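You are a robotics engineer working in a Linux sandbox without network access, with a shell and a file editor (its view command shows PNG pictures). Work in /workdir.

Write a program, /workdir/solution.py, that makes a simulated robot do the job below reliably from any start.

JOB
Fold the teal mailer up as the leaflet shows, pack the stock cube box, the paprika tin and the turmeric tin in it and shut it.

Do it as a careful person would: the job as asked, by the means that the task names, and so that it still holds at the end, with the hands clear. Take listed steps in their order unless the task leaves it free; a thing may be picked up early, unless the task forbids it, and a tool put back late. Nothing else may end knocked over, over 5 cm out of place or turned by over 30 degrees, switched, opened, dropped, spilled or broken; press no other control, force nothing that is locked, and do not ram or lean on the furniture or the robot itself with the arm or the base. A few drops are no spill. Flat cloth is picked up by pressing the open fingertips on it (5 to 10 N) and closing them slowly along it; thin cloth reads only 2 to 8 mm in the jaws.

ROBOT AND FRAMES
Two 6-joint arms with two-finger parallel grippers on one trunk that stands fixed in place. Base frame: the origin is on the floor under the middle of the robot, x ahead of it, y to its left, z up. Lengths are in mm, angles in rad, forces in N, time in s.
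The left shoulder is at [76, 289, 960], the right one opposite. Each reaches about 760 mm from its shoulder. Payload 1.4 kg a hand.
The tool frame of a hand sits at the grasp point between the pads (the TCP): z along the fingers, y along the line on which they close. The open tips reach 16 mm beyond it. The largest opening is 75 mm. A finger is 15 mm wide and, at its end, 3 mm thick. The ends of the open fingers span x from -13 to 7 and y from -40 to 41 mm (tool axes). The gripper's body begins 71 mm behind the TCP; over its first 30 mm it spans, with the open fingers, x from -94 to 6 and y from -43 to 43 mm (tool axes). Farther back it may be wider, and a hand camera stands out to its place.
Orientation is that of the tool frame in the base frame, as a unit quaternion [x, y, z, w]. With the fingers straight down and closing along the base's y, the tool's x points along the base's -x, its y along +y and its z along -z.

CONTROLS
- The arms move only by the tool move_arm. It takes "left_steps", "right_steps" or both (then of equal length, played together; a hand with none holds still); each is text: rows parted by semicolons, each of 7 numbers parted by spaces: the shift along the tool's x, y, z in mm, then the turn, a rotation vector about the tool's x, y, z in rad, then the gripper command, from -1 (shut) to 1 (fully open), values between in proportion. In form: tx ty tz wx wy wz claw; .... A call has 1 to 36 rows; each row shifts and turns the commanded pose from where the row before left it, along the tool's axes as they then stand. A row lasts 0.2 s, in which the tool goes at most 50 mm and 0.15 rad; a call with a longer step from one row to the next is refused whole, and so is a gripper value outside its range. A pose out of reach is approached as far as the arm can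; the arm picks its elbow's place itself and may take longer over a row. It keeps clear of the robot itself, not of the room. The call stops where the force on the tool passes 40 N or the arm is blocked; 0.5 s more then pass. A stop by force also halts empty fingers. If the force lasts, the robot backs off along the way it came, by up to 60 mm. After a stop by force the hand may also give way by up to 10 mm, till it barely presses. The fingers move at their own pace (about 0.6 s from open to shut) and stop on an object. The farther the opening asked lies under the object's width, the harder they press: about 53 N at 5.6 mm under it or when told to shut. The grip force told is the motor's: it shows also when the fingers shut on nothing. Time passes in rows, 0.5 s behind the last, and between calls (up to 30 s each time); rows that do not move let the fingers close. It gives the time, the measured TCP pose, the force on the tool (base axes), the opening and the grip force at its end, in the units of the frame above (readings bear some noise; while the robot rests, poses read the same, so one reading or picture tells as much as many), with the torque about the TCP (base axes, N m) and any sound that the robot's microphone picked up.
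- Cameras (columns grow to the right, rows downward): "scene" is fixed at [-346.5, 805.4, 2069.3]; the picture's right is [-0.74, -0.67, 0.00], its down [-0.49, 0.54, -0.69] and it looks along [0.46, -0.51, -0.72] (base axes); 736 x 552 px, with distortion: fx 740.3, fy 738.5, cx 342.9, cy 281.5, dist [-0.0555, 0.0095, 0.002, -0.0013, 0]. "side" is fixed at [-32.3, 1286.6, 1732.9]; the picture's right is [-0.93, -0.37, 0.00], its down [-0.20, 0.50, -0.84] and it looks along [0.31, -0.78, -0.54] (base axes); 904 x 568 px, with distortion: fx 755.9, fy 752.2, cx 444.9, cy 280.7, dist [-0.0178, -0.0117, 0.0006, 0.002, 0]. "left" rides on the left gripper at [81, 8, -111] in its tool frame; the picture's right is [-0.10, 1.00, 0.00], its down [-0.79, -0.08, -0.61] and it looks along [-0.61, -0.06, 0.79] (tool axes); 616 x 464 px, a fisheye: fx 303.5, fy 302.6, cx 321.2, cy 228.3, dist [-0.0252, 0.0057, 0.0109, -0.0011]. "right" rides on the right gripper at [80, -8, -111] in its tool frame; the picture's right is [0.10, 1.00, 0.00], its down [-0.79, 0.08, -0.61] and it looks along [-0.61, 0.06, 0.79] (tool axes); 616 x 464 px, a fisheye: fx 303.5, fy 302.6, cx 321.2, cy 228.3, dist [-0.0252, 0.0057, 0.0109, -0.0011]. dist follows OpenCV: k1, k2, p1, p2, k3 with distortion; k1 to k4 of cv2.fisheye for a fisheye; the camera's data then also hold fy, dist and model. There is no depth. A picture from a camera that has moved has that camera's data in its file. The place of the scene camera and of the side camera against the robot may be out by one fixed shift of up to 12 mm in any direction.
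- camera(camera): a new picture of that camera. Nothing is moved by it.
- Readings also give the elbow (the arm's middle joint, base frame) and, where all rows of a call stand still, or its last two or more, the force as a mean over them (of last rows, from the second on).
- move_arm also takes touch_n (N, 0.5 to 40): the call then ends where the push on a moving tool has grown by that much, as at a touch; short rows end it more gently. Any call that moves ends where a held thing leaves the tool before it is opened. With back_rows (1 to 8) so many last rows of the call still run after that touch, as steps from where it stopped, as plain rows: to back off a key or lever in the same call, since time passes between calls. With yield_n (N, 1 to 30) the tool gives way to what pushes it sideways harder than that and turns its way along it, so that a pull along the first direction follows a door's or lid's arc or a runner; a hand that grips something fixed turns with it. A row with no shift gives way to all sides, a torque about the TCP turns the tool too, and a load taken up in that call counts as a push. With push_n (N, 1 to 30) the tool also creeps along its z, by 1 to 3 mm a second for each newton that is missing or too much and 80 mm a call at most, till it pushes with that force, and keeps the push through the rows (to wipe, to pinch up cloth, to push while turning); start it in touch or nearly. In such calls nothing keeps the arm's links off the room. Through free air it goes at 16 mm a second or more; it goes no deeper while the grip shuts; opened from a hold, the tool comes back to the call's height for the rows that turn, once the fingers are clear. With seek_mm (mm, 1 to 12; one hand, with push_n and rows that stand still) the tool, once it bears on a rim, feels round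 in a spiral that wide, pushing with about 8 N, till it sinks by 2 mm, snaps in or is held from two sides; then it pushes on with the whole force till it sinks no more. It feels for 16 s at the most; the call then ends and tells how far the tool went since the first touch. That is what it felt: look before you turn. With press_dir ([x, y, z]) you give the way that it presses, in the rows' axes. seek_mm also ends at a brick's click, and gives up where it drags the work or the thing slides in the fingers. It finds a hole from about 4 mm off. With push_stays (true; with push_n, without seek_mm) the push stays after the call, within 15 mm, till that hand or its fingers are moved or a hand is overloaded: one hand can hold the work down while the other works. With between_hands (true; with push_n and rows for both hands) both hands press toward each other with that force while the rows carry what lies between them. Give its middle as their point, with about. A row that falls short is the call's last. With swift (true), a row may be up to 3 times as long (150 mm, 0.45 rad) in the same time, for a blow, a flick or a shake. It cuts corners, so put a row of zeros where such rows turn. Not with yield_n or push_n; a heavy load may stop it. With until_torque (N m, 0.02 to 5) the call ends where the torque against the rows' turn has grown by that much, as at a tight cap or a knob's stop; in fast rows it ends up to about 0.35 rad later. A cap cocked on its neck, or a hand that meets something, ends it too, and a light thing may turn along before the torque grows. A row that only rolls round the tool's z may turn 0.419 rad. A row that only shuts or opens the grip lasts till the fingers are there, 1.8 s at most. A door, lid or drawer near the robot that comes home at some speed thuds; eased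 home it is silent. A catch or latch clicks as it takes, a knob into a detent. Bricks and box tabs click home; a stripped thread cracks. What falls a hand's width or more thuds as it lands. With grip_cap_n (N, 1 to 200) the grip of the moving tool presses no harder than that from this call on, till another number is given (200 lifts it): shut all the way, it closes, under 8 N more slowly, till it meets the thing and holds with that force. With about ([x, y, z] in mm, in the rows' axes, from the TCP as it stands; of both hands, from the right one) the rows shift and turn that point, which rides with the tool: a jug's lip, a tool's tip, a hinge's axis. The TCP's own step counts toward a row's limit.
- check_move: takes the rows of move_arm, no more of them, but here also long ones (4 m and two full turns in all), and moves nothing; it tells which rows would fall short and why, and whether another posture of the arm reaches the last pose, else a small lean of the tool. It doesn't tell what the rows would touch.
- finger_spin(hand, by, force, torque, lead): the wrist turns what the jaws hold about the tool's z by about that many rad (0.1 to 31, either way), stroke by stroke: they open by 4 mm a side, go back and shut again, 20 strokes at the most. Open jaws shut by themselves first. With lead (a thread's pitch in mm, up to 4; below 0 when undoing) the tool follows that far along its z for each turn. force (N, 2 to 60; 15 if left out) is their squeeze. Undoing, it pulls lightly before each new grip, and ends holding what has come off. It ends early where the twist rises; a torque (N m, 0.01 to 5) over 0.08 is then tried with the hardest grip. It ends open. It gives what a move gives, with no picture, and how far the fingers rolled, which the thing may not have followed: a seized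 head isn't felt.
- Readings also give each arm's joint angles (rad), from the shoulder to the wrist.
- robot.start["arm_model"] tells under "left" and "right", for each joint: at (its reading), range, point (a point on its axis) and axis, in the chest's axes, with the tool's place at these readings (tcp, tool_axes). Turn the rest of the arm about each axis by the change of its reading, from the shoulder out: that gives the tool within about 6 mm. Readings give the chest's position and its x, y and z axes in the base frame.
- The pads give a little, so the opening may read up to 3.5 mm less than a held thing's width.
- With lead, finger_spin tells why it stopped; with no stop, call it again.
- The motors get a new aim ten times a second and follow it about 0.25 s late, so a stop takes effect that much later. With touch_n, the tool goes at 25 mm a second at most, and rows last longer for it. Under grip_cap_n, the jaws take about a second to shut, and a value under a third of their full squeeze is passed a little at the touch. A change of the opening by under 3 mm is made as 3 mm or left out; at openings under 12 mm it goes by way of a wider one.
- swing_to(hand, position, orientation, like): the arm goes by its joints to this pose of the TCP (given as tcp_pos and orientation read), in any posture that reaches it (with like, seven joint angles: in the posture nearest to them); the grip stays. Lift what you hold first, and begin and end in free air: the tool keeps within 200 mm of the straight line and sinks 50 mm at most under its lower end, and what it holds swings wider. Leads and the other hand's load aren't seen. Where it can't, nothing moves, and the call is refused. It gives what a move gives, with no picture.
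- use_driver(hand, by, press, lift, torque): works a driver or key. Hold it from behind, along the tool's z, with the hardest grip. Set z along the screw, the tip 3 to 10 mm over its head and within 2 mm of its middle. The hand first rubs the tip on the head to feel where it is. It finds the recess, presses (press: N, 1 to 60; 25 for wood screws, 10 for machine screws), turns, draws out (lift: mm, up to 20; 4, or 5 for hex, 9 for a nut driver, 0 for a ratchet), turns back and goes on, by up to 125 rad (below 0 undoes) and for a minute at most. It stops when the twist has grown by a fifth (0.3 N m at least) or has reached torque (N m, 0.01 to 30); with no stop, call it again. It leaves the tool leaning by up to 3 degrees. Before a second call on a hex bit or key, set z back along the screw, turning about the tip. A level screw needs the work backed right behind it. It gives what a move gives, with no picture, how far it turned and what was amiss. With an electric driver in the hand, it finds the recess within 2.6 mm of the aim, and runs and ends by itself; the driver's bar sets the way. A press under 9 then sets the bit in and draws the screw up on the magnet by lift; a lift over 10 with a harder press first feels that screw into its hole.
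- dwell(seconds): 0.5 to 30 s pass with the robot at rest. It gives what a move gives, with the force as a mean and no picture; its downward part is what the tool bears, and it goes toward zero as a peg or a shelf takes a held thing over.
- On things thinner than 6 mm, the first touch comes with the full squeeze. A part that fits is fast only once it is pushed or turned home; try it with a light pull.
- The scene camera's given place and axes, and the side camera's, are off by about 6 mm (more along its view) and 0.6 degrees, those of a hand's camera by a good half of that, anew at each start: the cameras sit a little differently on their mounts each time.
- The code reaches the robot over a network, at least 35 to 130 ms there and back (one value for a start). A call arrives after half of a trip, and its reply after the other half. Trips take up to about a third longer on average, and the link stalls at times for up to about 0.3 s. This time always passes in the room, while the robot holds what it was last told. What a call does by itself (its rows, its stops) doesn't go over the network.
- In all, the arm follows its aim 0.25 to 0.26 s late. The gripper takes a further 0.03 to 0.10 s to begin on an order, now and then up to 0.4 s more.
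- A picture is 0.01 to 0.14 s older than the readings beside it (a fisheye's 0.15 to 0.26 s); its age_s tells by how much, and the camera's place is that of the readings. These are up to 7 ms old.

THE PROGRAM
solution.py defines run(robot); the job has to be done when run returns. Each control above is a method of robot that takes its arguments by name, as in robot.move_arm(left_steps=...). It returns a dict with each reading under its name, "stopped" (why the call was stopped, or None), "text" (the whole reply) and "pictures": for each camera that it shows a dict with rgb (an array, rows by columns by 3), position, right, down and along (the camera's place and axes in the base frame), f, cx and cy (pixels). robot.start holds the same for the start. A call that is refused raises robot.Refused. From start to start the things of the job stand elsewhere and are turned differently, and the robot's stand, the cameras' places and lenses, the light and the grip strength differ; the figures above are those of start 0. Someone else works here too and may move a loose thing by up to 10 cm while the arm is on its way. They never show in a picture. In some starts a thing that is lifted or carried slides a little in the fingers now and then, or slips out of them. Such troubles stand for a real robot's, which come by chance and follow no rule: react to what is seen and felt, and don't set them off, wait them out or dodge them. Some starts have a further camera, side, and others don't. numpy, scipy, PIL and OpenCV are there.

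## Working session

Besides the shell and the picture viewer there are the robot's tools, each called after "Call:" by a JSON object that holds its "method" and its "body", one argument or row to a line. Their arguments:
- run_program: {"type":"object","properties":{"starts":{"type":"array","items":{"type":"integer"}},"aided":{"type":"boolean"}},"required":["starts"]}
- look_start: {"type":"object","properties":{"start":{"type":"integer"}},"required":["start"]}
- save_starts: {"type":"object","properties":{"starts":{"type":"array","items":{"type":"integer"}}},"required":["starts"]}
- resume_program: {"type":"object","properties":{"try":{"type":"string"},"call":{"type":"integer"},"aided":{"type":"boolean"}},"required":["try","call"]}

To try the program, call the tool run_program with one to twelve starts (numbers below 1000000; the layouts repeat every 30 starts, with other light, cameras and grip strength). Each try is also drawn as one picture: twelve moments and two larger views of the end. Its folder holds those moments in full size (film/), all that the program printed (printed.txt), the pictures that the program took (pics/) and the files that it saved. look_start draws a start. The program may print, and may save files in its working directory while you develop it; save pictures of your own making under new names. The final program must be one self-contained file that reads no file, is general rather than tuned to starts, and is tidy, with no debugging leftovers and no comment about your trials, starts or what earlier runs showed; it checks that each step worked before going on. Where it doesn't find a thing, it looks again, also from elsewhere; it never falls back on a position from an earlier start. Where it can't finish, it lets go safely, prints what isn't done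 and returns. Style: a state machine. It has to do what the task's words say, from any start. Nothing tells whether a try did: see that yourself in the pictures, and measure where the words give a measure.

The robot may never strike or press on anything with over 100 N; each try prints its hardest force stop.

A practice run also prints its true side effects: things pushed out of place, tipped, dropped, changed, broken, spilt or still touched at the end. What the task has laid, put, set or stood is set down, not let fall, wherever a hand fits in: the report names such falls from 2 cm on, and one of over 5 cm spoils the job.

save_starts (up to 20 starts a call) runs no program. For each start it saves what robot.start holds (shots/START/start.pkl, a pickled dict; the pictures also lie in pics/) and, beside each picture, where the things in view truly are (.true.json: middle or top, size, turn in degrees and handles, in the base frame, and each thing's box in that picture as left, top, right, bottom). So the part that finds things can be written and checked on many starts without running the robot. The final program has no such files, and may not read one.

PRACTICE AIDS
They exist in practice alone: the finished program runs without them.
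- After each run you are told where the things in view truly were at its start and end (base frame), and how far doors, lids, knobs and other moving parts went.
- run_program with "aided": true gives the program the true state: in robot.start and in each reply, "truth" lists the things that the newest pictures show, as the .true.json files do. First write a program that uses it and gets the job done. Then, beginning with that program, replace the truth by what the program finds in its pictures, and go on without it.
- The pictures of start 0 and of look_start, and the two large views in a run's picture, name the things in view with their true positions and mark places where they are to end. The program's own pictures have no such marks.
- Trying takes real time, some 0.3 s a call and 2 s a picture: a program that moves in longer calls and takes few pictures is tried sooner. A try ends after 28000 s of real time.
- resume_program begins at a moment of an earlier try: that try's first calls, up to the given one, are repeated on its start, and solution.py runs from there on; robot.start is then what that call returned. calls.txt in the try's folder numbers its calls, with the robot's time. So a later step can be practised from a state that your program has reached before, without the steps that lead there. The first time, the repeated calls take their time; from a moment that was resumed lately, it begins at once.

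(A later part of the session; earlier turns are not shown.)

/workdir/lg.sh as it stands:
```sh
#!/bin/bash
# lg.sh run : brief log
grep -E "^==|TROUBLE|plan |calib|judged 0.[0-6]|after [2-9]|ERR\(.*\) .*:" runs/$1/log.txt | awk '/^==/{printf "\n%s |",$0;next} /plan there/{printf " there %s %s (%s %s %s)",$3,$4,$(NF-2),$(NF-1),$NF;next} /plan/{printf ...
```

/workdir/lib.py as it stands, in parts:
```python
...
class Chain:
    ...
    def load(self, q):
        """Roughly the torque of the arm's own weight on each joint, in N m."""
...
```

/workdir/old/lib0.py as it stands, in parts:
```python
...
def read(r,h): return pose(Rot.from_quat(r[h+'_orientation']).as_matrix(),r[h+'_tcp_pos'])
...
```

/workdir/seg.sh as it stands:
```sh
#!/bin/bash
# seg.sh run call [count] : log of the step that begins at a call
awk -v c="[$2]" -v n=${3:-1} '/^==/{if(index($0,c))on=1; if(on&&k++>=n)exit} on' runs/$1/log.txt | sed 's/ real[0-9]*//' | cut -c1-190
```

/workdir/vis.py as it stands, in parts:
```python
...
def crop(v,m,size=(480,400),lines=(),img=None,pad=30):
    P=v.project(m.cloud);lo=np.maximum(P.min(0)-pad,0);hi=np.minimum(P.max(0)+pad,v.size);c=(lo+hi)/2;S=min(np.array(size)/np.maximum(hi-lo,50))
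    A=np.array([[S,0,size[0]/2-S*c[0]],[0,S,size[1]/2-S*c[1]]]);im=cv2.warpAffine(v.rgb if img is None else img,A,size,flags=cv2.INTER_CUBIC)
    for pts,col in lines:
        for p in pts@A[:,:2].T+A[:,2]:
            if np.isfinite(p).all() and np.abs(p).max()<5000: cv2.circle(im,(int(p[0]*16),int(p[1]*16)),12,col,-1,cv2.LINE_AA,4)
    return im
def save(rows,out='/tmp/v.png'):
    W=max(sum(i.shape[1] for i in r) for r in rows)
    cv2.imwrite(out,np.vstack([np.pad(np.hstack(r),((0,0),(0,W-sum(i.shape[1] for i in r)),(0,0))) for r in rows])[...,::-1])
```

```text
truly, parts that move: teal mailer right front ear turns from 90 (shut) to 0 (open) degrees: -0 at the start, -0 to -0 on the way, 0 at the end; teal mailer front wall turns from 90 (shut) to 0 (open) degrees: 0 at the start, 0 to 0.1 on the way, 0.1 at the end; teal mailer right outer wall turns from 90 (shut) to 0 (open) degrees: -0 at the start, -0 to -0 on the way, -0 at the end; teal mailer right wall top turns from 90 (shut) to 0 (open) degrees: 0 at the start, 0 to 0.5 on the way, 0 at the end; teal mailer right inner wall turns from 90 (shut) to 0 (open) degrees: 0 at the start, 0 to 0 on the way, 0 at the end; teal mailer left front ear turns from 90 (shut) to 0 (open) degrees: -0 at the start, -0 to 0.1 on the way, 0 at the end; teal mailer right back ear turns from 90 (shut) to 0 (open) degrees: 0 at the start, 0 to 0 on the way, 0 at the end; teal mailer back wall turns from 90 (shut) to 0 (open) degrees: -0 at the start, -0.1 to -0 on the way, -0.1 at the end
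h, approached as far as the arm can: row 4 (row 4: the arm would meet the other arm; short by 17.0 mm and 0.0 rad)']
SHORT ['left hand out of reach, approached as far as the arm can: row 4 (row 4: the arm would meet the other arm; short by 14.0 mm and 0.0 rad)']
SHORT ['left hand out of reach, approached as far as the arm can: row 4 (row 4: the arm would meet the other arm; short by 19.0 mm and 0.017 rad)']
SHORT ['left hand out of reach, approached as far as the arm can: row 4 (row 4: the arm would meet the other arm; short by 15.0 mm and 0.0 rad)']
SHORT ['right hand out of reach, approached as far as the arm can: row 1 (row 1: the arm would meet the other arm; short by 8.0 mm and 0.035 rad)']
SHORT ['left hand out of reach, approached as far as the arm can: row 4 (row 4: the arm would meet the other arm; short by 17.0 mm and 0.0 rad)']
SHORT ['left hand out of reach, approached as far as the arm can: row 4 (row 4: the arm would meet the other arm; short by 14.0 mm and 0.0 rad)']
SHORT ['left hand out of reach, approached as far as the arm can: row 4 (row 4: the arm would meet the other arm; short by 20.0 mm and 0.017 rad)']
SHORT ['left hand out of reach, approached as far as the arm can: row 4 (row 4: the arm would meet the other arm; short by 16.0 mm and 0.0 rad)']
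SHORT ['right hand out of reach, approached as far as the arm can: row 1 (row 1: the arm would meet the other arm; short by 8.0 mm and 0.035 rad)']
SHORT ['left hand out of reach, approached as far as the arm can: row 4 (row 4: the arm would meet the other arm; short by 16.0 mm and 0.0 rad)']
SHORT ['left hand out of reach, approached as far as the arm can: row 4 (row 4: the arm would meet the other arm; short by 14.0 mm and 0.0 rad)']
SHORT ['left hand out of reach, approached as far as the arm can: row 4 (row 4: the arm would meet the other arm; short by 19.0 mm and 0.017 rad)']
SHORT ['left hand out of reach, approached as far as the arm can: row 4 (row 4: the arm would meet the other arm; short by 16.0 mm and 0.0 rad)']
SHORT ['left hand out of reach, approached as far as the arm can: row 1 (row 1: the arm would meet the other arm; short by 11.0 mm and 0.017 rad)']
Not done: lift the left wing, and all that follows it. Last trouble: right hand out of reach, approached as far as the arm can: row 1 (row 1: the arm would meet the other arm; short by 8.0 mm and 0.035 rad).
{} shifts 1 mishaps 8 end at lift the left wing (416.1,146.5,5.9) lid=1 flap=-2 eRF=1 eLB=1 eRB=1 tL=2 tR=1 iL=-1 iR=1

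start 76: the simulator could not run this start; take another

start 77: the program ran to its end; ended at 300 s after 185 calls; force stops 0; side effects: none; picture: runs/098_start77/film.png
truly, at the start (base frame, mm): teal mailer middle [449.0, 5.0, 741.0], turned -86.0 degrees; stock cube box middle [659.0, -268.0, 762.0], turned -54.0 degrees; teal mailer inside top [453.0, 5.0, 743.0], turned -86.0 degrees; paprika tin middle [590.0, -317.0, 762.0], turned -54.0 degrees; turmeric tin middle [521.0, -367.0, 762.0], turned -54.0 degrees; teal mailer front wall middle [362.0, -1.0, 741.0], turned to -0.0 degrees (shut 90.0, open 0.0); teal mailer left front ear middle [355.0, 120.0, 741.0], turned to -0.0 degrees (shut 90.0, open 0.0); teal mailer right front ear middle [371.0, -121.0, 741.0], turned to -0.0 degrees (shut 90.0, open 0.0); teal mailer right inner wall middle [462.0, -186.0, 741.0], turned to 0.0 degrees (shut 90.0, open 0.0); teal mailer right wall top middle [460.0, -154.0, 741.0], turned to 0.0 degrees (shut 90.0, open 0.0); teal mailer right outer wall middle [458.0, -122.0, 741.0], turned to -0.0 degrees (shut 90.0, open 0.0); teal mailer left outer wall middle [441.0, 132.0, 741.0], turned to -0.0 degrees (shut 90.0, open 0.0); teal mailer left wall top middle [438.0, 165.0, 741.0], turned to 0.0 degrees (shut 90.0, open 0.0); teal mailer left inner wall middle [436.0, 196.0, 741.0], turned to 0.0 degrees (shut 90.0, open 0.0); teal mailer back wall middle [537.0, 11.0, 741.0], turned to -0.0 degrees (shut 90.0, open 0.0); teal mailer left back ear middle [528.0, 132.0, 741.0], turned to 0.0 degrees (shut 90.0, open 0.0)
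truly, at the end (base frame, mm): teal mailer middle [449.0, 5.0, 741.0], turned -86.0 degrees; stock cube box middle [659.0, -268.0, 762.0], turned -54.0 degrees; teal mailer inside top [453.0, 5.0, 743.0], turned -86.0 degrees; paprika tin middle [590.0, -317.0, 762.0], turned -54.0 degrees; turmeric tin middle [521.0, -367.0, 762.0], turned -54.0 degrees; teal mailer left inner wall middle [436.0, 196.0, 741.0], turned to 0.0 degrees (shut 90.0, open 0.0); teal mailer left wall top middle [438.0, 165.0, 741.0], turned to 0.0 degrees (shut 90.0, open 0.0); teal mailer left front ear middle [355.0, 120.0, 741.0], turned to -0.0 degrees (shut 90.0, open 0.0); teal mailer right inner wall middle [462.0, -186.0, 741.0], turned to 0.0 degrees (shut 90.0, open 0.0); teal mailer right front ear middle [371.0, -121.0, 741.0], turned to -0.0 degrees (shut 90.0, open 0.0); teal mailer right wall top middle [460.0, -154.0, 741.0], turned to 0.0 degrees (shut 90.0, open 0.0); teal mailer left outer wall middle [441.0, 132.0, 741.0], turned to -0.0 degrees (shut 90.0, open 0.0); goods board middle [590.0, -317.0, 746.0], turned -54.0 degrees; teal mailer right outer wall middle [458.0, -122.0, 741.0], turned to -0.0 degrees (shut 90.0, open 0.0); teal mailer left back ear middle [528.0, 132.0, 741.0], turned to 0.0 degrees (shut 90.0, open 0.0)
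truly, parts that move: teal mailer front wall turns from 90 (shut) to 0 (open) degrees: -0 at the start, -0 to -0 on the way, -0 at the end; teal mailer left front ear turns from 90 (shut) to 0 (open) degrees: -0 at the start, -0 to -0 on the way, -0 at the end; teal mailer right front ear turns from 90 (shut) to 0 (open) degrees: -0 at the start, -0 to -0 on the way, -0 at the end; teal mailer right inner wall turns from 90 (shut) to 0 (open) degrees: 0 at the start, 0 to 0 on the way, 0 at the end; teal mailer right wall top turns from 90 (shut) to 0 (open) degrees: 0 at the start, 0 to 0 on the way, 0 at the end; teal mailer right outer wall turns from 90 (shut) to 0 (open) degrees: -0 at the start, -0 to -0 on the way, -0 at the end; teal mailer left outer wall turns from 90 (shut) to 0 (open) degrees: -0 at the start, -0 to -0 on the way, -0 at the end; teal mailer left wall top turns from 90 (shut) to 0 (open) degrees: 0 at the start, 0 to 0 on the way, 0 at the end
Not done: find the mailer and the goods, and all that follows it. Last trouble: the left camera sees too little of the mailer.
{} shifts 0 mishaps 8 end at find the mailer and the goods

start 78: the simulator could not run this start; take another

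start 79: the simulator could not run this start; take another
```

```bash
cd /workdir; ls runs | grep 098; for s in 64 75 77; do echo "--- $s"; ./lg.sh 098_start$s | cut -c1-210 | head -14; done
```

```text
098_start63
098_start64
098_start65
098_start66
098_start68
098_start70
098_start72
098_start75
098_start76
098_start77
098_start78
098_start79
--- 64
   calibrated [499.2 276.4 -4 ] [2 2 2 2 1 2 2 3 2 1 4 3 4 2 2 2 1 2 1] M(502,274,-5)
lift left wing [57] t88 | 852316.3 m-220.2 there 1.3 m6.2 (417 199 10) 6.9 m0.0   calibrated [456.1 223.5 10.1] [4 1 4 4 3 1 2 3 2 3 4 1 2 5 2 3 2 2 2 2]   judged 0.68 after 1
lift left wing [126] t206 | 0.4 m6.0 0.2 m8.9   judged 0.68 after 1
raise back wall [143] t233 | 0.4 m6.2   TROUBLE stopped in row 9 (right hand): the arm was blocked (hand on something outside); the commanded pose is now the measured one M(459,223,10)   judged 0.69 after 1 M(4
raise back wall [158] t259 | 0.4 m6.3   TROUBLE stopped in row 3 (right hand): the arm was blocked (hand on something outside); the commanded pose is now the measured one M(459,222,10)   judged 0.69 after 1 M(4
raise back wall [174] t287 | 0.5 m6.3   TROUBLE stopped in row 9 (right hand): the arm was blocked (hand on something outside); the commanded pose is now the measured one M(459,221,742,10)
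raise back wall [189] t313 | 0.4 m6.3   TROUBLE stopped in row 9 (right hand): the arm was blocked (hand on something outside); the commanded pose is now the measured one M(458,220,10)
raise back wall [204] t339 |

--- 75
   calibrated [456.6 258.2 0.1] [2 2 3 3 3 2 4 2 2 3 3 4 2 2 2 2 3 1 2 4] M(459,252,0)
lift left wing [57] t91 | 4.8 m3.9 there 0.3 m6.6 (406 118 6) 0.3 m10.4   calibrated [416.8 147 5.8] [2 0 2 4 2 1 3 1 2 3 2 3 2 2 2 1 3 2 2 4]
lift left wing [126] t211 | 0.2 m6.5 0.1 m11.6   TROUBLE left hand out of reach, approached as far as the arm can: row 2 (row 2: the arm would meet the other arm; short by 5.0 mm and 0.035 rad) wL=37   TROUBLE 

--- 77
   TROUBLE left camera sees too little of the mailer M(449,5,4)   TROUBLE the left camera sees too little of the mailer   TROUBLE the left camera sees too little of the mailer   TROUBLE the left camera sees too
```

```bash
cd /workdir && ./seg.sh 098_start64 143 | cut -c1-170; ./seg.sh 098_start75 126 | cut -c1-200 | head -8; ls runs/098_start76 runs/098_start77 | head -20; ls runs/098_start77/pics | head -30 | tr '\n' ' '; for s in 63 68 70; do grep "^==" runs/098_start$s/log.txt | tail -1; done
```

```text
== raise the back wall [143] t233
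  plan 0.4 m6.2 114 40 30 186 32 5 13 94 -46 -18
  confirmed 0.81 [-0.2 -0.7 -0.2] wL=17
  TROUBLE stopped in row 9 (right hand): the arm was blocked (hand on something outside); the commanded pose is now the measured one M(459,223,10)
  judged 0.69 after 1 M(458,222,10)
  SEEN (457.8,224.0,10.3) F=-1 eLF=-1 eLB=-1 eRB=-1 oR=-1 tL=1 tR=1 iR=1 wL=19 ERR(2,-0,-0) 
== lift the left wing [126] t211
  plan 0.2 m6.5 108 43 30 186 32 5 11 90 -44 -20
  plan 0.1 m11.6 24
  confirmed 0.81 [0 0.4 0 ]
  shut w55.4 M(419,144,742,6)
  lifted w44.1 M(418,143,742,6) wL=42
  TROUBLE left hand out of reach, approached as far as the arm can: row 2 (row 2: the arm would meet the other arm; short by 5.0 mm and 0.035 rad) wL=37
  TROUBLE left hand out of reach, approached as far as the arm can: row 1 (row 1: the arm would meet the other arm; short by 10.0 mm and 0.017 rad) wL=14
runs/098_start76:
ck_0057.pkl
ck_0077.pkl
ck_0094.pkl
ck_0127.pkl
ck_0147.pkl
ck_0179.pkl
ck_0199.pkl
log.txt
pics
printed.txt
rec_0057.pkl
rec_0077.pkl
rec_0094.pkl
rec_0127.pkl
rec_0147.pkl
rec_0179.pkl
rec_0199.pkl
solution.py

000_left.json 000_left.png 000_right.json 000_right.png 000_scene.json 000_scene.png 000_side.json 000_side.png 002_scene.json 002_scene.png 003_side.json 003_side.png 006_left.json 006_left.png 008_left.json 008_left.png 011_left.json 011_left.png 013_left.json 013_left.png 016_left.json 016_left.png 018_left.json 018_left.png 020_left.json 020_left.png 023_left.json 023_left.png 026_left.json 026_left.png == None [719] t1507 real3614
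== tuck the flap in [981] t2179 real4581
== tuck the flap in [804] t1717 real3930
```

```bash
cd /workdir && for s in 65 66 72; do echo "--- $s"; ./lg.sh 098_start$s | cut -c1-200 | tail -n +2; done
```

```text
--- 65
lift left wing [57] t90 | 2800.4 m-87.1 there 0.2 m7.0 (421 53 2) 0.0 m15.4
lift left wing [77] t125 | 0.7 m6.1 0.8 m10.1 ERR(-1,-1,-0) iR:4/0
raise back wall [94] t153 | 0.8 m6.1
set back wall [133] t216 | 1.2 m4.4 ERR(-1,-1,-0) iR:6/0
crease front wall [165] t282 | 0.4 m7.5 ERR(1,-1,-0) iR:5/-0
set front wall [185] t331 | 1.0 m8.8 ERR(-1,0,0) tL:4/0 iR:8/-0
turn left back ear in [218] t392 | 12.3 m-1.6 there 5.1 m4.6 (418 72 3) 0.7 m5.9 ERR(-1,-1,-0) iR:8/-0
turn left back ear in [233] t438 | 6.0 m-1.5 ERR(-6,-0,-0) iR:8/-0
turn left back ear in [260] t535 | 1.4 m3.4 ERR(-3,-1,0) tL:4/0 iR:9/-0
turn left front ear in [287] t592 | 3.5 m2.4 ERR(-1,-0,-0) iR:7/-0
turn right back ear in [316] t680 | 0.7 m3.1 ERR(-1,-0,0) tL:5/0 iL:-4/0 iR:9/-0
turn right back ear in [349] t739 | 0.2 m10.1 ERR(0,1,0) tL:5/0 iR:8/-0
turn right front ear in [372] t785 | 1.2 m2.5 ERR(0,-0,0) iR:9/-0
crease right side [400] t840 | 848.7 m-23.8 there 0.9 m10.0 (379 66 12) 0.3 m11.3 ERR(-0,0,-0) iR:9/-0
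crease right side [420] t877 | 5.9 m2.3 ERR(-1,1,0) iR:9/-0
roll right side in [440] t932 | 0.3 m9.4   judged 0.60 after 14 eRF=87 oR=52 tR=23 iR=58 ERR(1,-1,-0) eRF:95/87 oR:-4/52 tR:-6/23 iR:-7/58
crease right side [482] t997 | 2.5 m3.6   judged 0.66 after 5 M(405,75,9) ERR(0,0,-0) eRF:94/87 oR:-3/52 tR:-13/23 iR:-13/58
crease right side [502] t1065 | 3.3 m2.1   judged 0.67 after 1 M(414,76,9) ERR(0,-0,0) eRF:93/87 oR:-4/52 tR:-11/23 iR:-12/58
crease right side [522] t1120 | 3.6 m1.5   judged 0.66 after 1 M(425,76,10) oR=51 ERR(0,-0,-0) eRF:93/87 oR:-3/51 tR:-12/23 iR:-13/58
crease right side [542] t1169 |

--- 66
lift left wing [57] t93 | 0.3 m6.4 0.4 m11.3
raise back wall [74] t121 | 0.3 m6.5
set back wall [106] t184 | 3.2 m5.6
crease front wall [138] t253 | 4.8 m2.2
set front wall [158] t307 | 2.9 m6.6   TROUBLE right hand out of reach, approached as far as the arm can: row 1 (row 1: the arm would meet the other arm; short by 13.0 mm and 0.017 rad) ERR(1,-2,-0) i
set front wall [182] t348 | 1.0 m8.2 there 2.8 m6.9 (420 90 -14) 1.7 m3.8   TROUBLE the fingers did not shut on the card ERR(1,-1,0) iR:4/-0
set back wall [195] t374 | 13.6 m-0.5 there 14.5 m0.0 (430 -20 1) 0.6 m10.3
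set back wall [209] t402 | 17.3 m0.2 there 14.6 m-0.8 (419 60 0)
set front wall [239] t528 | 8.4 m3.2 there 3.2 m6.0 (428 55 -10) 0.1 m9.2
set front wall [254] t592 | 2.8 m6.1 ERR(1,-1,-0) iR:6/0
turn left back ear in [287] t664 | 4.6 m0.8 ERR(-3,-2,-0) iR:6/0
turn left front ear in [314] t726 | 4.8 m1.4 ERR(1,-2,-1) iR:6/0
turn right back ear in [343] t782 | 0.9 m7.1 ERR(2,-1,-1) tR:-4/0 iR:6/0
turn right front ear in [370] t839 | 3.1 m-2.3 ERR(0,-1,-0) iR:7/0
crease right side [399] t897 | 6633.1 m-38.9 there 0.1 m9.2 (416 67 1) 0.5 m11.5   judged 0.64 after 6 M(423,66,1) B=87 ERR(-1,-0,-0) oR:93/0 tR:73/0 iR:112/0
roll right side in [413] t926 | 3.9 m4.2   judged 0.65 after 2 eRF=82 ERR(0,-2,-0) eRF:92/82 oR:91/0 tR:64/0 iR:117/0
roll right side in [440] t984 | 2.4 m5.7   judged 0.64 after 1 ERR(-0,-2,-0) eRF:93/79 oR:90/0 tR:72/0 iR:111/0
roll right side in [467] t1034 | 3.6 m4.5   judged 0.64 after 1 eRF=82 ERR(0,-2,-0) eRF:92/82 oR:91/0 tR:70/0 iR:112/-0
roll right side in [494] t1084 | 2.1 m5.9   judged 0.75 after 4 M(427,52,5) eRF=83 ERR(-2,-2,-1) iR:7/-0
turn right back ear in [521] t1133 | 4.6 m0.2 ERR(-2,-1,-0) iR:7/-0
crease right side [544] t1189 | 0.2 m8.9 ERR(-1,-1,-0) iR:7/-0
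crease right side [564] t1237 | 0.2 m8.1 ERR(-1,-1,-0) iR:7/-0
roll right side in [584] t1286 |

--- 72
lift left wing [57] t89 | 35.0 m-0.6 there 0.3 m6.9 (419 85 2) 0.1 m15.1
lift left wing [77] t122 | 0.5 m6.1 0.3 m9.1
lift left wing [93] t146 | 0.5 m6.2 0.3 m9.1
raise back wall [110] t174 | 0.4 m6.1 ERR(-3,1,-1) iR:4/-0
set back wall [149] t236 | 1.8 m3.8
crease front wall [181] t301 | 1.7 m1.8
set front wall [201] t351 | 1.9 m7.1 ERR(-2,1,-1) iR:5/-0
turn left back ear in [234] t411 | 10.5 m-1.7 there 8.8 m1.4 (417 87 2) ERR(-3,1,-1) iR:6/-0
turn left back ear in [266] t511 | 1.4 m5.5 ERR(-3,0,-1) iR:7/-0
turn left front ear in [292] t598 | 2.4 m1.6 ERR(-2,-0,-1) iR:7/-0
turn right back ear in [320] t657 | 4.8 m4.9 ERR(-2,0,-1) iR:8/-0
turn right front ear in [351] t715 | 1.8 m-0.1 ERR(-2,0,-1) iR:7/-0
turn right back ear in [380] t773 | 0.1 m10.5 ERR(-1,0,-1) iR:7/-0
crease right side [402] t819 | 27585.4 m-96.7 there 4.4 m7.3 (393 159 22) 0.6 m9.6 ERR(0,0,-1) iR:7/-0
crease right side [422] t860 | 61.7 m-2.5 there 0.3 m11.5 (404 77 8) 12.6 m0.2 ERR(-1,1,-0) iR:6/-0
crease right side [436] t893 | 0.2 m10.7 ERR(-2,1,-0) iR:8/-0
roll right side in [456] t943 | 5.0 m0.2 ERR(-2,1,-1) oR:26/8 tR:40/31 iR:10/19
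turn left front ear in [498] t1011 | 0.9 m6.1 ERR(-2,0,-1) tR:39/31 iR:10/19
roll right side in [520] t1060 | 2.8 m-1.6   judged 0.72 after 2 M(424,46,13) F=83 eLF=71 eRF=85 tR=41 iR=17
roll right side in [565] t1130 | 2.7 m0.5   TROUBLE the mailer has moved
roll right side in [579] t1161 | 1.4 m5.9 ERR(-3,1,0) eRF:90/86 eRB:88/84 oL:0/6 oR:29/50 tR:75/28 iL:6/0 iR:8/54
roll right side in [620] t1226 |
```

```bash
cd /workdir && cat src/k_judge.py; cat vt.py vis.py | head -80
```

```text
# ---------------------------------------------------------------- seeing the mailer

NAMES = list(PANELS)
PARENTS = [NAMES.index(panel[0] or 'floor') for panel in PANELS.values()]
HINGES = np.array([panel[1] for panel in PANELS.values()])
LINEAGE = np.eye(len(NAMES), dtype=bool)
for child, parent in enumerate(PARENTS):
    LINEAGE[child] |= LINEAGE[parent]


def panel_map():
    """Which panel covers each square millimetre of the flat blank, with a narrow margin round it."""
    image = np.zeros((512, 512), np.uint8)
    for k, (_, _, outline) in enumerate(PANELS.values()):
        cv2.fillPoly(image, [np.int32(np.round(outline[:, ::-1] + (256, 160)))], k + 1)
    return np.where(image > 0, image, cv2.dilate(image, None)).astype(int) - 1


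PANEL_MAP = panel_map()


def panel_at(u, v):
    return PANEL_MAP[np.clip(u + 160.5, 0, 511).astype(int), np.clip(v + 256.5, 0, 511).astype(int)]


def panel_edges(spacing=6.0):
    """Points round all panels: their panel, place and direction, and the crease that they lie on (0 on a cut edge)."""
    found = []
    for k, (_, _, outline) in enumerate(PANELS.values()):
        for a, b in zip(outline, np.roll(outline, -1, 0)):
            count, along = round(np.linalg.norm(b - a) / spacing), unit(b - a)
            for point in a + (np.arange(count)[:, None] + 0.5) / max(count, 1) * (b - a):
                beyond = panel_at(*(point + 2.2 * vec(-along[1], along[0])))
                crease = k if beyond == PARENTS[k] != k else beyond if beyond > 0 and PARENTS[beyond] == k else 0
                found.append((k, (*point, 1.5), (*along, 0), crease))
    return [np.array(column) for column in zip(*found)]


EDGE_PANEL, EDGE_POINT, EDGE_ALONG, EDGE_CREASE = panel_edges()
SCANNED = {'front': (-5, 125), 'back': (-5, 125), 'lid': (-40, 95), 'flap': (-20, 125), 'ear': (-60, 125),
           'outer': (-5, 100), 'top': (-5, 100), 'inner': (-5, 110), 'wing': (-30, 130)}


def state_of(mailer):
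    """The mailer as one row of numbers: x, y, yaw, and then the angles of all panels but the floor."""
    return np.r_[mailer.place, [mailer.angles[name] for name in NAMES[1:]]]


def mailer_of(state):
    return Mailer(state[:3], dict(zip(NAMES, (0.0, *state[3:]))))


def panel_poses(states):
    """For a stack of states the poses that take each panel from the flat blank to the room."""
    turns = np.tile(np.eye(4), (len(states), len(NAMES), 1, 1))
    turns[..., :3, :3] = Rotation.from_rotvec(np.radians(states[:, 2:, None] * np.where(
        np.arange(len(NAMES))[:, None], (0, -1, 0), (0, 0, 1))).reshape(-1, 3)).as_matrix().reshape(turns[..., :3, :3].shape)
    poses = HINGES @ turns @ np.linalg.inv(HINGES)
    poses[:, 0, :3, 3] = np.c_[states[:, :2], np.full(len(states), TABLE)]
    for k in range(1, len(NAMES)):
        poses[:, k] = poses[:, PARENTS[k]] @ poses[:, k]
    return poses


class Sighting:
    """The edges of the mailer's panels as one camera would see them, for a stack of states."""

    def __init__(self, view, camera, states, poses, chosen=slice(None)):
        self.view, self.panel = view, EDGE_PANEL[chosen]
        back = np.linalg.inv(poses)
        eye = back[..., :3, :3] @ camera[:3, 3] + back[..., :3, 3]
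        R, ray = poses[:, self.panel, :3], eye[:, self.panel] - EDGE_POINT[chosen]
        face, crease = np.sign(ray[..., 2]), EDGE_CREASE[chosen]
        self.points = np.einsum('hnij,nj->hni', R[..., :3], EDGE_POINT[chosen]) + R[..., 3] + 1.5 * face[..., None] * R[..., 2]
        self.pixels = view.project(self.points, camera)
        tangent = view.project(self.points + np.einsum('hnij,nj->hni', R[..., :3], EDGE_ALONG[chosen]), camera) - self.pixels
        length = np.linalg.norm(tangent, axis=-1) + 1e-9
        self.normals = tangent[..., ::-1] * (1, -1) * (face / length)[..., None]
        local = carry(back, self.points[:, None]) - (0, 0, 1.5)
        depth = local[..., 2] / (local[..., 2] - eye[..., None, 2] + 1.5)
        behind = (depth > 0) & (depth < 1) & (np.abs(local[..., 2]) > 0.6)
        behind &= panel_at(*(local[..., k] + depth * (eye[..., None, k] - local[..., k]) for k in (0, 1))) == np.arange(len(NAMES))[:, None]
        sharp = (crease == 0) | (states[:, 2 + crease] * face < -35)
        slant = np.abs(ray[..., 2]) / np.linalg.norm(ray, axis=-1)
        self.weights = np.minimum(length, 0.8) * np.clip(10 * slant - 0.7, 0, 1) * (sharp & ~behind.any(1))

    def evidence(self, offsets, gap):
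        """At offsets along the outward normals: how much like the border of a teal face the picture is, whether it is teal inside, and whether it is in plain view."""
        spots = np.float32(self.pixels[..., None, :] + np.r_[offsets - gap, offsets + gap][:, None] * self.normals[..., None, :])
        values = np.concatenate([cv2.remap(self.view.features, part, None, cv2.INTER_LINEAR) for part in spots.reshape(len(spots), -1, 2 * len(offsets), 2)])
        inside, outside = np.split(np.moveaxis(values.reshape(*spots.shape[:-1], 3), -1, 0), 2, -1)
        strength = np.hypot(np.maximum(0, inside[0] - outside[0]), inside[1] - outside[1])
        return strength, np.clip(10 * inside[0] - 2, 0, 1), np.minimum(inside[2], outside[2]) > 0.5

    def support(self):
        strength, teal, plain = self.evidence(np.arange(-1.5, 1.6, 0.75), 1.5)
        best = (teal * strength).max(-1) / 0.13
        return self.weights * plain.all(-1) * (best ** 2 / (1 + best ** 2) - 0.4 - 0.6 * (1 - teal.max(-1)))

    def offsets(self, reach):
        """How far outward the nearest clear edge lies from each point, and how sure it is."""
        steps = np.linspace(-reach, reach, 8 + int(3 * reach) | 1)
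        strength, teal, plain = (part[0] for part in self.evidence(steps, 1.25))
        strength = strength * (0.25 + 0.75 * teal)
        peak = (strength > np.roll(strength, 1, 1)) & (strength >= np.roll(strength, -1, 1)) & (np.abs(steps) < reach) & plain
        sure = peak * teal * strength ** 2 / (0.15 ** 2 + strength ** 2) * np.exp(-(steps / reach) ** 2)
        return steps[sure.argmax(1)], sure.max(1) * self.weights[0]


class Fit:
    """The mailer's state fitted to some pictures, beginning with an expected one. Each picture's camera may be a little off."""

    def __init__(self, views, expected, fixed=()):
        self.views, self.expected, self.state = views, state_of(expected), state_of(expected)
        self.free = [k for k, name in enumerate(NAMES) if k and name not in fixed]
        self.slips = np.zeros((len(views), 6))

    @property
    def middle(self):
        return vec(*self.state[:2], TABLE)

    def sightings(self, states, chosen=slice(None)):
        poses, middle = panel_poses(states), pose(p=self.middle)
        return [Sighting(view, middle @ inverse(nudge(slip)) @ inverse(middle) @ view.pose, states, poses, chosen)
                for view, slip in zip(self.views, self.slips)]

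    def share(self):
        """The evidence for the state as a share of the most that there could be."""
        seen = self.sightings(self.state[None])
        most = sum(0.6 * (each.weights * each.evidence(np.zeros(1), 3)[2][..., 0]).sum() for each in seen)
        return sum(each.support().sum() for each in seen) / (most + 1)

    def slide(self, spread):
        """Search for the place at which most of the mailer falls on teal."""
        rng, points = np.random.default_rng(0), mailer_of(np.r_[0, 0, 0, self.state[3:]]).cloud[::7]
        for scale in (1, 1, 0.4, 0.15):
            places = self.state[:3] + scale * spread * np.r_[[(0, 0, 0)], rng.normal(size=(250, 3))]
            spots = carry(np.array([pose(rz(yaw), (x, y, 0)) for x, y, yaw in places]), points)
            score = -0.004 * np.linalg.norm((places - self.expected[:3]) / spread, axis=1)
            for view in self.views:
                teal, _, plain = cv2.remap(view.features, np.float32(view.project(spots)), None, cv2.INTER_LINEAR).transpose(2, 0, 1)
                score += np.where(plain > 0.5, np.clip(10 * teal - 2, 0, 1), 0.7).mean(1) / len(self.views)
            self.state[:3] = places[score.argmax()]

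    def scan(self, k):
        """Try all angles of one crease. Gives by how much it has changed."""
        name, before = NAMES[k], self.state[2 + k]
        angles = np.r_[before, np.arange(*SCANNED[name.split()[-1]], 2 if name in ('back', 'lid') else 3)]
        states = np.tile(self.state, (len(angles), 1))
        states[:, 2 + k] = angles
        score = sum(each.support().sum(1) for each in self.sightings(states, np.flatnonzero(LINEAGE[EDGE_PANEL, k])))
        self.state[2 + k] = angles[np.argmax(score - np.log1p(((angles - self.expected[2 + k]) / 6) ** 2))]
        return abs(self.state[2 + k] - before)

    def polish(self, reaches):
        """Draw the model's edges on to the nearest ones in the pictures."""
        size = len(self.state)
        loose = np.r_[100, 100, 30, np.where(np.isin(np.arange(1, len(NAMES)), self.free), 8, 0.01),
                      np.concatenate([(1.5, 1.5, 1, 0.006, 0.006, 0.004) if view.fisheye else (2, 2, 2, 0.015, 0.015, 0.006) for view in self.views])]
        start = np.r_[self.state, np.zeros(self.slips.size)]
        for reach in reaches:
            hinges, rows, sides = panel_poses(self.state[None])[0] @ HINGES, [], []
            axes = np.radians(np.r_[[UP], -hinges[1:, :3, 1]])
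            for k, seen in enumerate(self.sightings(self.state[None])):
                offset, sure = seen.offsets(reach)
                used = sure > 0.02
                points, normals = seen.points[0, used], seen.normals[0, used]
                slope = ((seen.view.project(points + np.eye(3)[:, None]) - seen.view.project(points)) * normals).sum(-1).T
                J = np.zeros((len(points), len(loose)))
                J[:, :2] = slope[:, :2]
                J[:, 2:size] = (np.cross(axes, points[:, None] - hinges[:, :3, 3]) * slope[:, None]).sum(-1) * LINEAGE[seen.panel[used]]
                J[:, size + 6 * k:size + 6 * k + 6] = np.c_[slope, np.cross(points - self.middle, slope)]
                rows.append(J)
                sides.append((offset[used], sure[used]))
            J, (offset, sure), step = np.vstack(rows), np.hstack(sides), np.zeros(len(loose))
            now = np.r_[self.state, self.slips.ravel()]
            for scale in (reach, reach / 2, reach / 3, reach / 3):
                weighed = J.T * sure / (1 + ((offset - J @ step) / scale) ** 2) / (0.5 * reach) ** 2
                step = np.linalg.solve(weighed @ J + np.diag(loose ** -2.0), weighed @ offset + (start - now) / loose ** 2)
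            self.state, self.slips = (now + step)[:size], (now + step)[size:].reshape(-1, 6)

    def settle(self):
        self.polish((10, 6, 4))
        for _ in range(3):
            changes = [self.scan(k) for k in self.free]
            self.polish((4, 3))
            if max(changes, default=0) < 8:
                break
exec(open('/workdir/vis.py').read())
def fixed_of(d): return [n for n in NAMES if n.split()[0] in d['latched'] and 'wing' not in n]
def diff(x,t,lim=3.5):
    e=x-t;return f'({e[0]:.1f},{e[1]:.1f},{e[2]:.1f}) '+' '.join(f"{SHORT[TN[n]]}:{a:.0f}/{b:.0f}" for n,a,b in zip(NAMES[1:],x[3:],t[3:]) if abs(a-b)>lim)
if __name__=='__main__':
  E=[]
  for f in sorted(sum([glob.glob(f'runs/{r}/rec_*.pkl') for r in sys.argv[1:]],[])):
    if pickle.load(open(f,'rb'))['kind']!='inspect': continue
    d=load(f);t0=time.time();F=Fit(d['views'],d['guess'],fixed_of(d));F.slide(vec(15,15,6));F.settle();t=state_of(d['true']);a,b=F.support();E.append(F.state-t)
    print(f[5:-4].replace('start','').replace('/rec',''),d['step'][:18].replace('the ',''),f'{time.time()-t0:.1f}s {a/b:.2f}',diff(F.state,t))
  E=np.array(E);print('mean',np.median(E,0));print('mad',1.5*np.median(abs(E-np.median(E,0)),0))
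exec(open('/workdir/lib.py').read());exec(open('/workdir/src/z_dev.py').read())
import glob,time
def unpack(d):
    rgb=cv2.imdecode(d['png'],1)
    v=View(dict(rgb=rgb,f=d['focal'][0],fy=d['focal'][1],cx=d['centre'][0],cy=d['centre'][1],dist=d['dist'],model='fisheye' if d['fisheye'] else '',right=d['pose'][:3,0],down=d['pose'][:3,1],along=d['pose'][:3,2],position=d['pose'][:3,3]))
    v.name=d['name'];v.hidden=np.float32(cv2.imdecode(d['hidden'],0));return v
def load(f):
    d=pickle.load(open(f,'rb'));d['views']=[unpack(v) for v in d['views']];d['true']=Mailer(*d['true']);d['guess']=Mailer(*d['guess']);return d
def crop(v,m,size=(480,400),lines=(),img=None,pad=30):
    P=v.project(m.cloud);lo=np.maximum(P.min(0)-pad,0);hi=np.minimum(P.max(0)+pad,v.size);c=(lo+hi)/2;S=min(np.array(size)/np.maximum(hi-lo,50))
    A=np.array([[S,0,size[0]/2-S*c[0]],[0,S,size[1]/2-S*c[1]]]);im=cv2.warpAffine(v.rgb if img is None else img,A,size,flags=cv2.INTER_CUBIC)
    for pts,col in lines:
        for p in pts@A[:,:2].T+A[:,2]:
            if np.isfinite(p).all() and np.abs(p).max()<5000: cv2.circle(im,(int(p[0]*16),int(p[1]*16)),12,col,-1,cv2.LINE_AA,4)
    return im
def save(rows,out='/tmp/v.png'):
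    W=max(sum(i.shape[1] for i in r) for r in rows)
    cv2.imwrite(out,np.vstack([np.pad(np.hstack(r),((0,0),(0,W-sum(i.shape[1] for i in r)),(0,0))) for r in rows])[...,::-1])
```

```bash
cd /workdir && cat src/b_cam.py
```

```text
# ---------------------------------------------------------------- cameras

MOUNTS = {'left': nudge(vec(80.4, 7.8, -111.1, -0.497, -0.547, 1.601)),
          'right': nudge(vec(80.3, -8.0, -111.0, -0.534, -0.484, 1.415))}
CELL = 4.0
MAP = np.dstack(np.meshgrid(np.arange(80, 900, CELL), np.arange(-640, 680, CELL), indexing='ij'))


class View:
    """A picture with its lens and the pose of its camera."""

    def __init__(self, picture):
        self.rgb = np.asarray(picture['rgb'])
        self.focal = vec(picture['f'], picture.get('fy', picture['f']))
        self.centre = vec(picture['cx'], picture['cy'])
        self.dist = np.r_[picture.get('dist', []), np.zeros(5)][:5]
        self.fisheye = picture.get('model') == 'fisheye'
        u, _, vt = np.linalg.svd(np.array([picture[k] for k in ('right', 'down', 'along')], float).T)
        self.pose = pose(u @ vt, picture['position'])
        self.size = self.rgb.shape[1::-1]
        red, green, blue = self.rgb.astype(np.float32).transpose(2, 0, 1)
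        self.light = (red + green + blue) / 3
        self.teal = (np.minimum(green, 1.15 * blue) - red) / (self.light + 10)
        self.tints = {name: np.clip((excess / (self.light + 10) - low) / (high - low), 0, 1) for name, excess, low, high in (
            ('stock cube box', green - np.maximum(red, blue), 0.04, 0.38), ('paprika tin', red - np.maximum(green, blue), 0.32, 0.95),
            ('turmeric tin', np.minimum(np.minimum(red, green) - blue, 1.5 * (green - 0.6 * blue) - 0.4 * red), 0.38, 0.7))}
        self.hidden = cv2.dilate(np.float32((self.light < 45) & (self.teal < 0.15) & (sum(self.tints.values()) < 0.3)), None)

    @cached_property
    def features(self):
        """For each pixel how teal and how bright it is, and whether nothing hides it."""
        return cv2.GaussianBlur(np.dstack([self.teal, np.log(self.light + 10), 1 - self.hidden]), None, 0.7)

    def lens(self, X):
        """Pixels of points given in the camera's own axes."""
        d = self.dist
        if self.fisheye:
            r = np.hypot(X[..., 0], X[..., 1]) + 1e-9
            angle = np.minimum(np.arctan2(r, X[..., 2]), 1.9)
            s = angle * angle
            flat = X[..., :2] * (angle * (1 + s * (d[0] + s * (d[1] + s * (d[2] + s * d[3])))) / r)[..., None]
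        else:
            depth = np.maximum(X[..., 2], 1.0)
            a, b = X[..., 0] / depth, X[..., 1] / depth
            s = np.minimum(a * a + b * b, 2.0)
            k = 1 + s * (d[0] + s * (d[1] + s * d[4]))
            flat = np.stack([a * k + 2 * d[2] * a * b + d[3] * (s + 2 * a * a),
                             b * k + 2 * d[3] * a * b + d[2] * (s + 2 * b * b)], -1)
        return flat * self.focal + self.centre

    def project(self, points, camera=None):
        camera = self.pose if camera is None else camera
        return self.lens((np.asarray(points, float) - camera[:3, 3]) @ camera[:3, :3])

    def hide(self, centres, radii):
        """Mark what some balls cover."""
        local = carry(inverse(self.pose), centres)
        for point, (x, y), radius in zip(local, self.lens(local), radii):
            if point[2] > 0:
                size = self.focal[0] * np.arcsin(min(1.0, radius / np.linalg.norm(point)))
                cv2.circle(self.hidden, (round(x), round(y)), round(size), 1.0, -1)

    def hide_solid(self, corners):
        outline = cv2.convexHull(np.int32(self.project(corners)))
        cv2.polylines(cv2.fillConvexPoly(self.hidden, outline, 1.0), [outline], True, 1.0, 9)

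    def overhead(self, image, height):
        """An image of this view laid out on the map of the table, as if everything lay at one height."""
        pixels = self.project(np.dstack([MAP, np.full(MAP.shape[:2], height)])).astype(np.float32)
        return cv2.remap(image, pixels, None, cv2.INTER_LINEAR)


def sample(image, pixels, outside=0.0):
    return map_coordinates(image, [pixels[..., 1], pixels[..., 0]], order=1, cval=outside)


def across(view, points, along, camera):
    """Pixels of points on edges, and the edges' unit normals in the picture."""
    pixels = view.project(points, camera)
    tangent = view.project(points + along, camera) - pixels
    normal = np.c_[-tangent[:, 1], tangent[:, 0]]
    return pixels, normal / (np.linalg.norm(normal, axis=1, keepdims=True) + 1e-9)


def find_steps(image, pixels, normals, reach):
    """Along each normal the strongest rise of the image: offset, height, and the values either side."""
    offsets = np.arange(-reach - 1.5, reach + 1.6, 0.25)
    line = sample(image, pixels[:, None] + offsets[None, :, None] * normals[:, None])
    rise = line[:, 12:] - line[:, :-12]
    best = rise.argmax(1)
    rows = np.arange(len(best))
    window = line[rows[:, None], best[:, None] + np.arange(13)]
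    height = rise[rows, best] * (best > 0) * (best < rise.shape[1] - 1)
    share = np.clip((window - window[:, :1]) / np.maximum(height, 1e-6)[:, None], 0, 1)
    where = offsets[best] + 0.25 * (12.5 - share.sum(1))
    return where, height, window[:, 0], window[:, -1]


FINGER_EDGES = (((-6.2, 37.5, 14.6), (-32.1, 37.5, -21.4), 14, -1),
                ((3.9, 37.5, 14.6), (-3.8, 37.5, 14.6), 5, -1),
                ((5.6, 41.3, 13.0), (5.6, 44.4, -4.4), 14, 1),
                ((5.6, 38.2, 14.6), (5.6, 39.5, 14.6), 3, 0))


def find_mount(view, nominal):
    """How a hand camera sits on its tool, from the outline of the open fingertips."""
    points, along, outward = [], [], []
    for side in (-1, 1):
        for a, b, count, facing in FINGER_EDGES:
            a, b = vec(*a) * (1, side, 1), vec(*b) * (1, side, 1)
            points += list(a + np.linspace(0.05, 0.95, count)[:, None] * (b - a))
            along += [unit(b - a)] * count
            outward += [facing * side] * count
    points, along, outward = np.array(points), np.array(along), np.array(outward)
    x, green = np.zeros(6), view.rgb[..., 1].astype(np.float32)
    for reach in (14, 7, 3, 2):
        pixels, normals = across(view, points, along, nominal @ nudge(x))
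        normals *= np.where(outward != 0, np.sign(normals[:, 0] * outward), -np.sign(normals[:, 1]))[:, None]
        where, height, dark, _ = find_steps(np.log(green + 30), pixels, normals, reach)
        if reach < 4:
            where = find_steps(green, pixels, normals, reach)[0]
        good = (height > 0.25) & (dark < np.log(140))
        seen = pixels + where[:, None] * normals

        def misfit(x):
            off = ((view.project(points, nominal @ nudge(x)) - seen) * normals).sum(1)
            return np.r_[off * good / 0.4, x[:3] / 3, x[3:] / 0.005]
        x = least_squares(misfit, x, loss='soft_l1').x
    return x if good.mean() > 0.6 else None
```

```bash
cd /workdir && cat src/[a-y]_*.py > lib.py && cat > /tmp/v1.py <<'EOF'
exec(open('/workdir/vis.py').read())
rows=[]
for f in sys.argv[1:]:
    d=load('/workdir/runs/'+f);r=[]
    for v in d['views'][:3]:
        r.append(crop(v,d['true'],(420,340)))
    rows.append(r)
save(rows)
EOF
python3 /tmp/v1.py 098_start66/rec_0399.pkl 098_start66/rec_0413.pkl 098_start65/rec_0482.pkl
```

```text
(no output)
```

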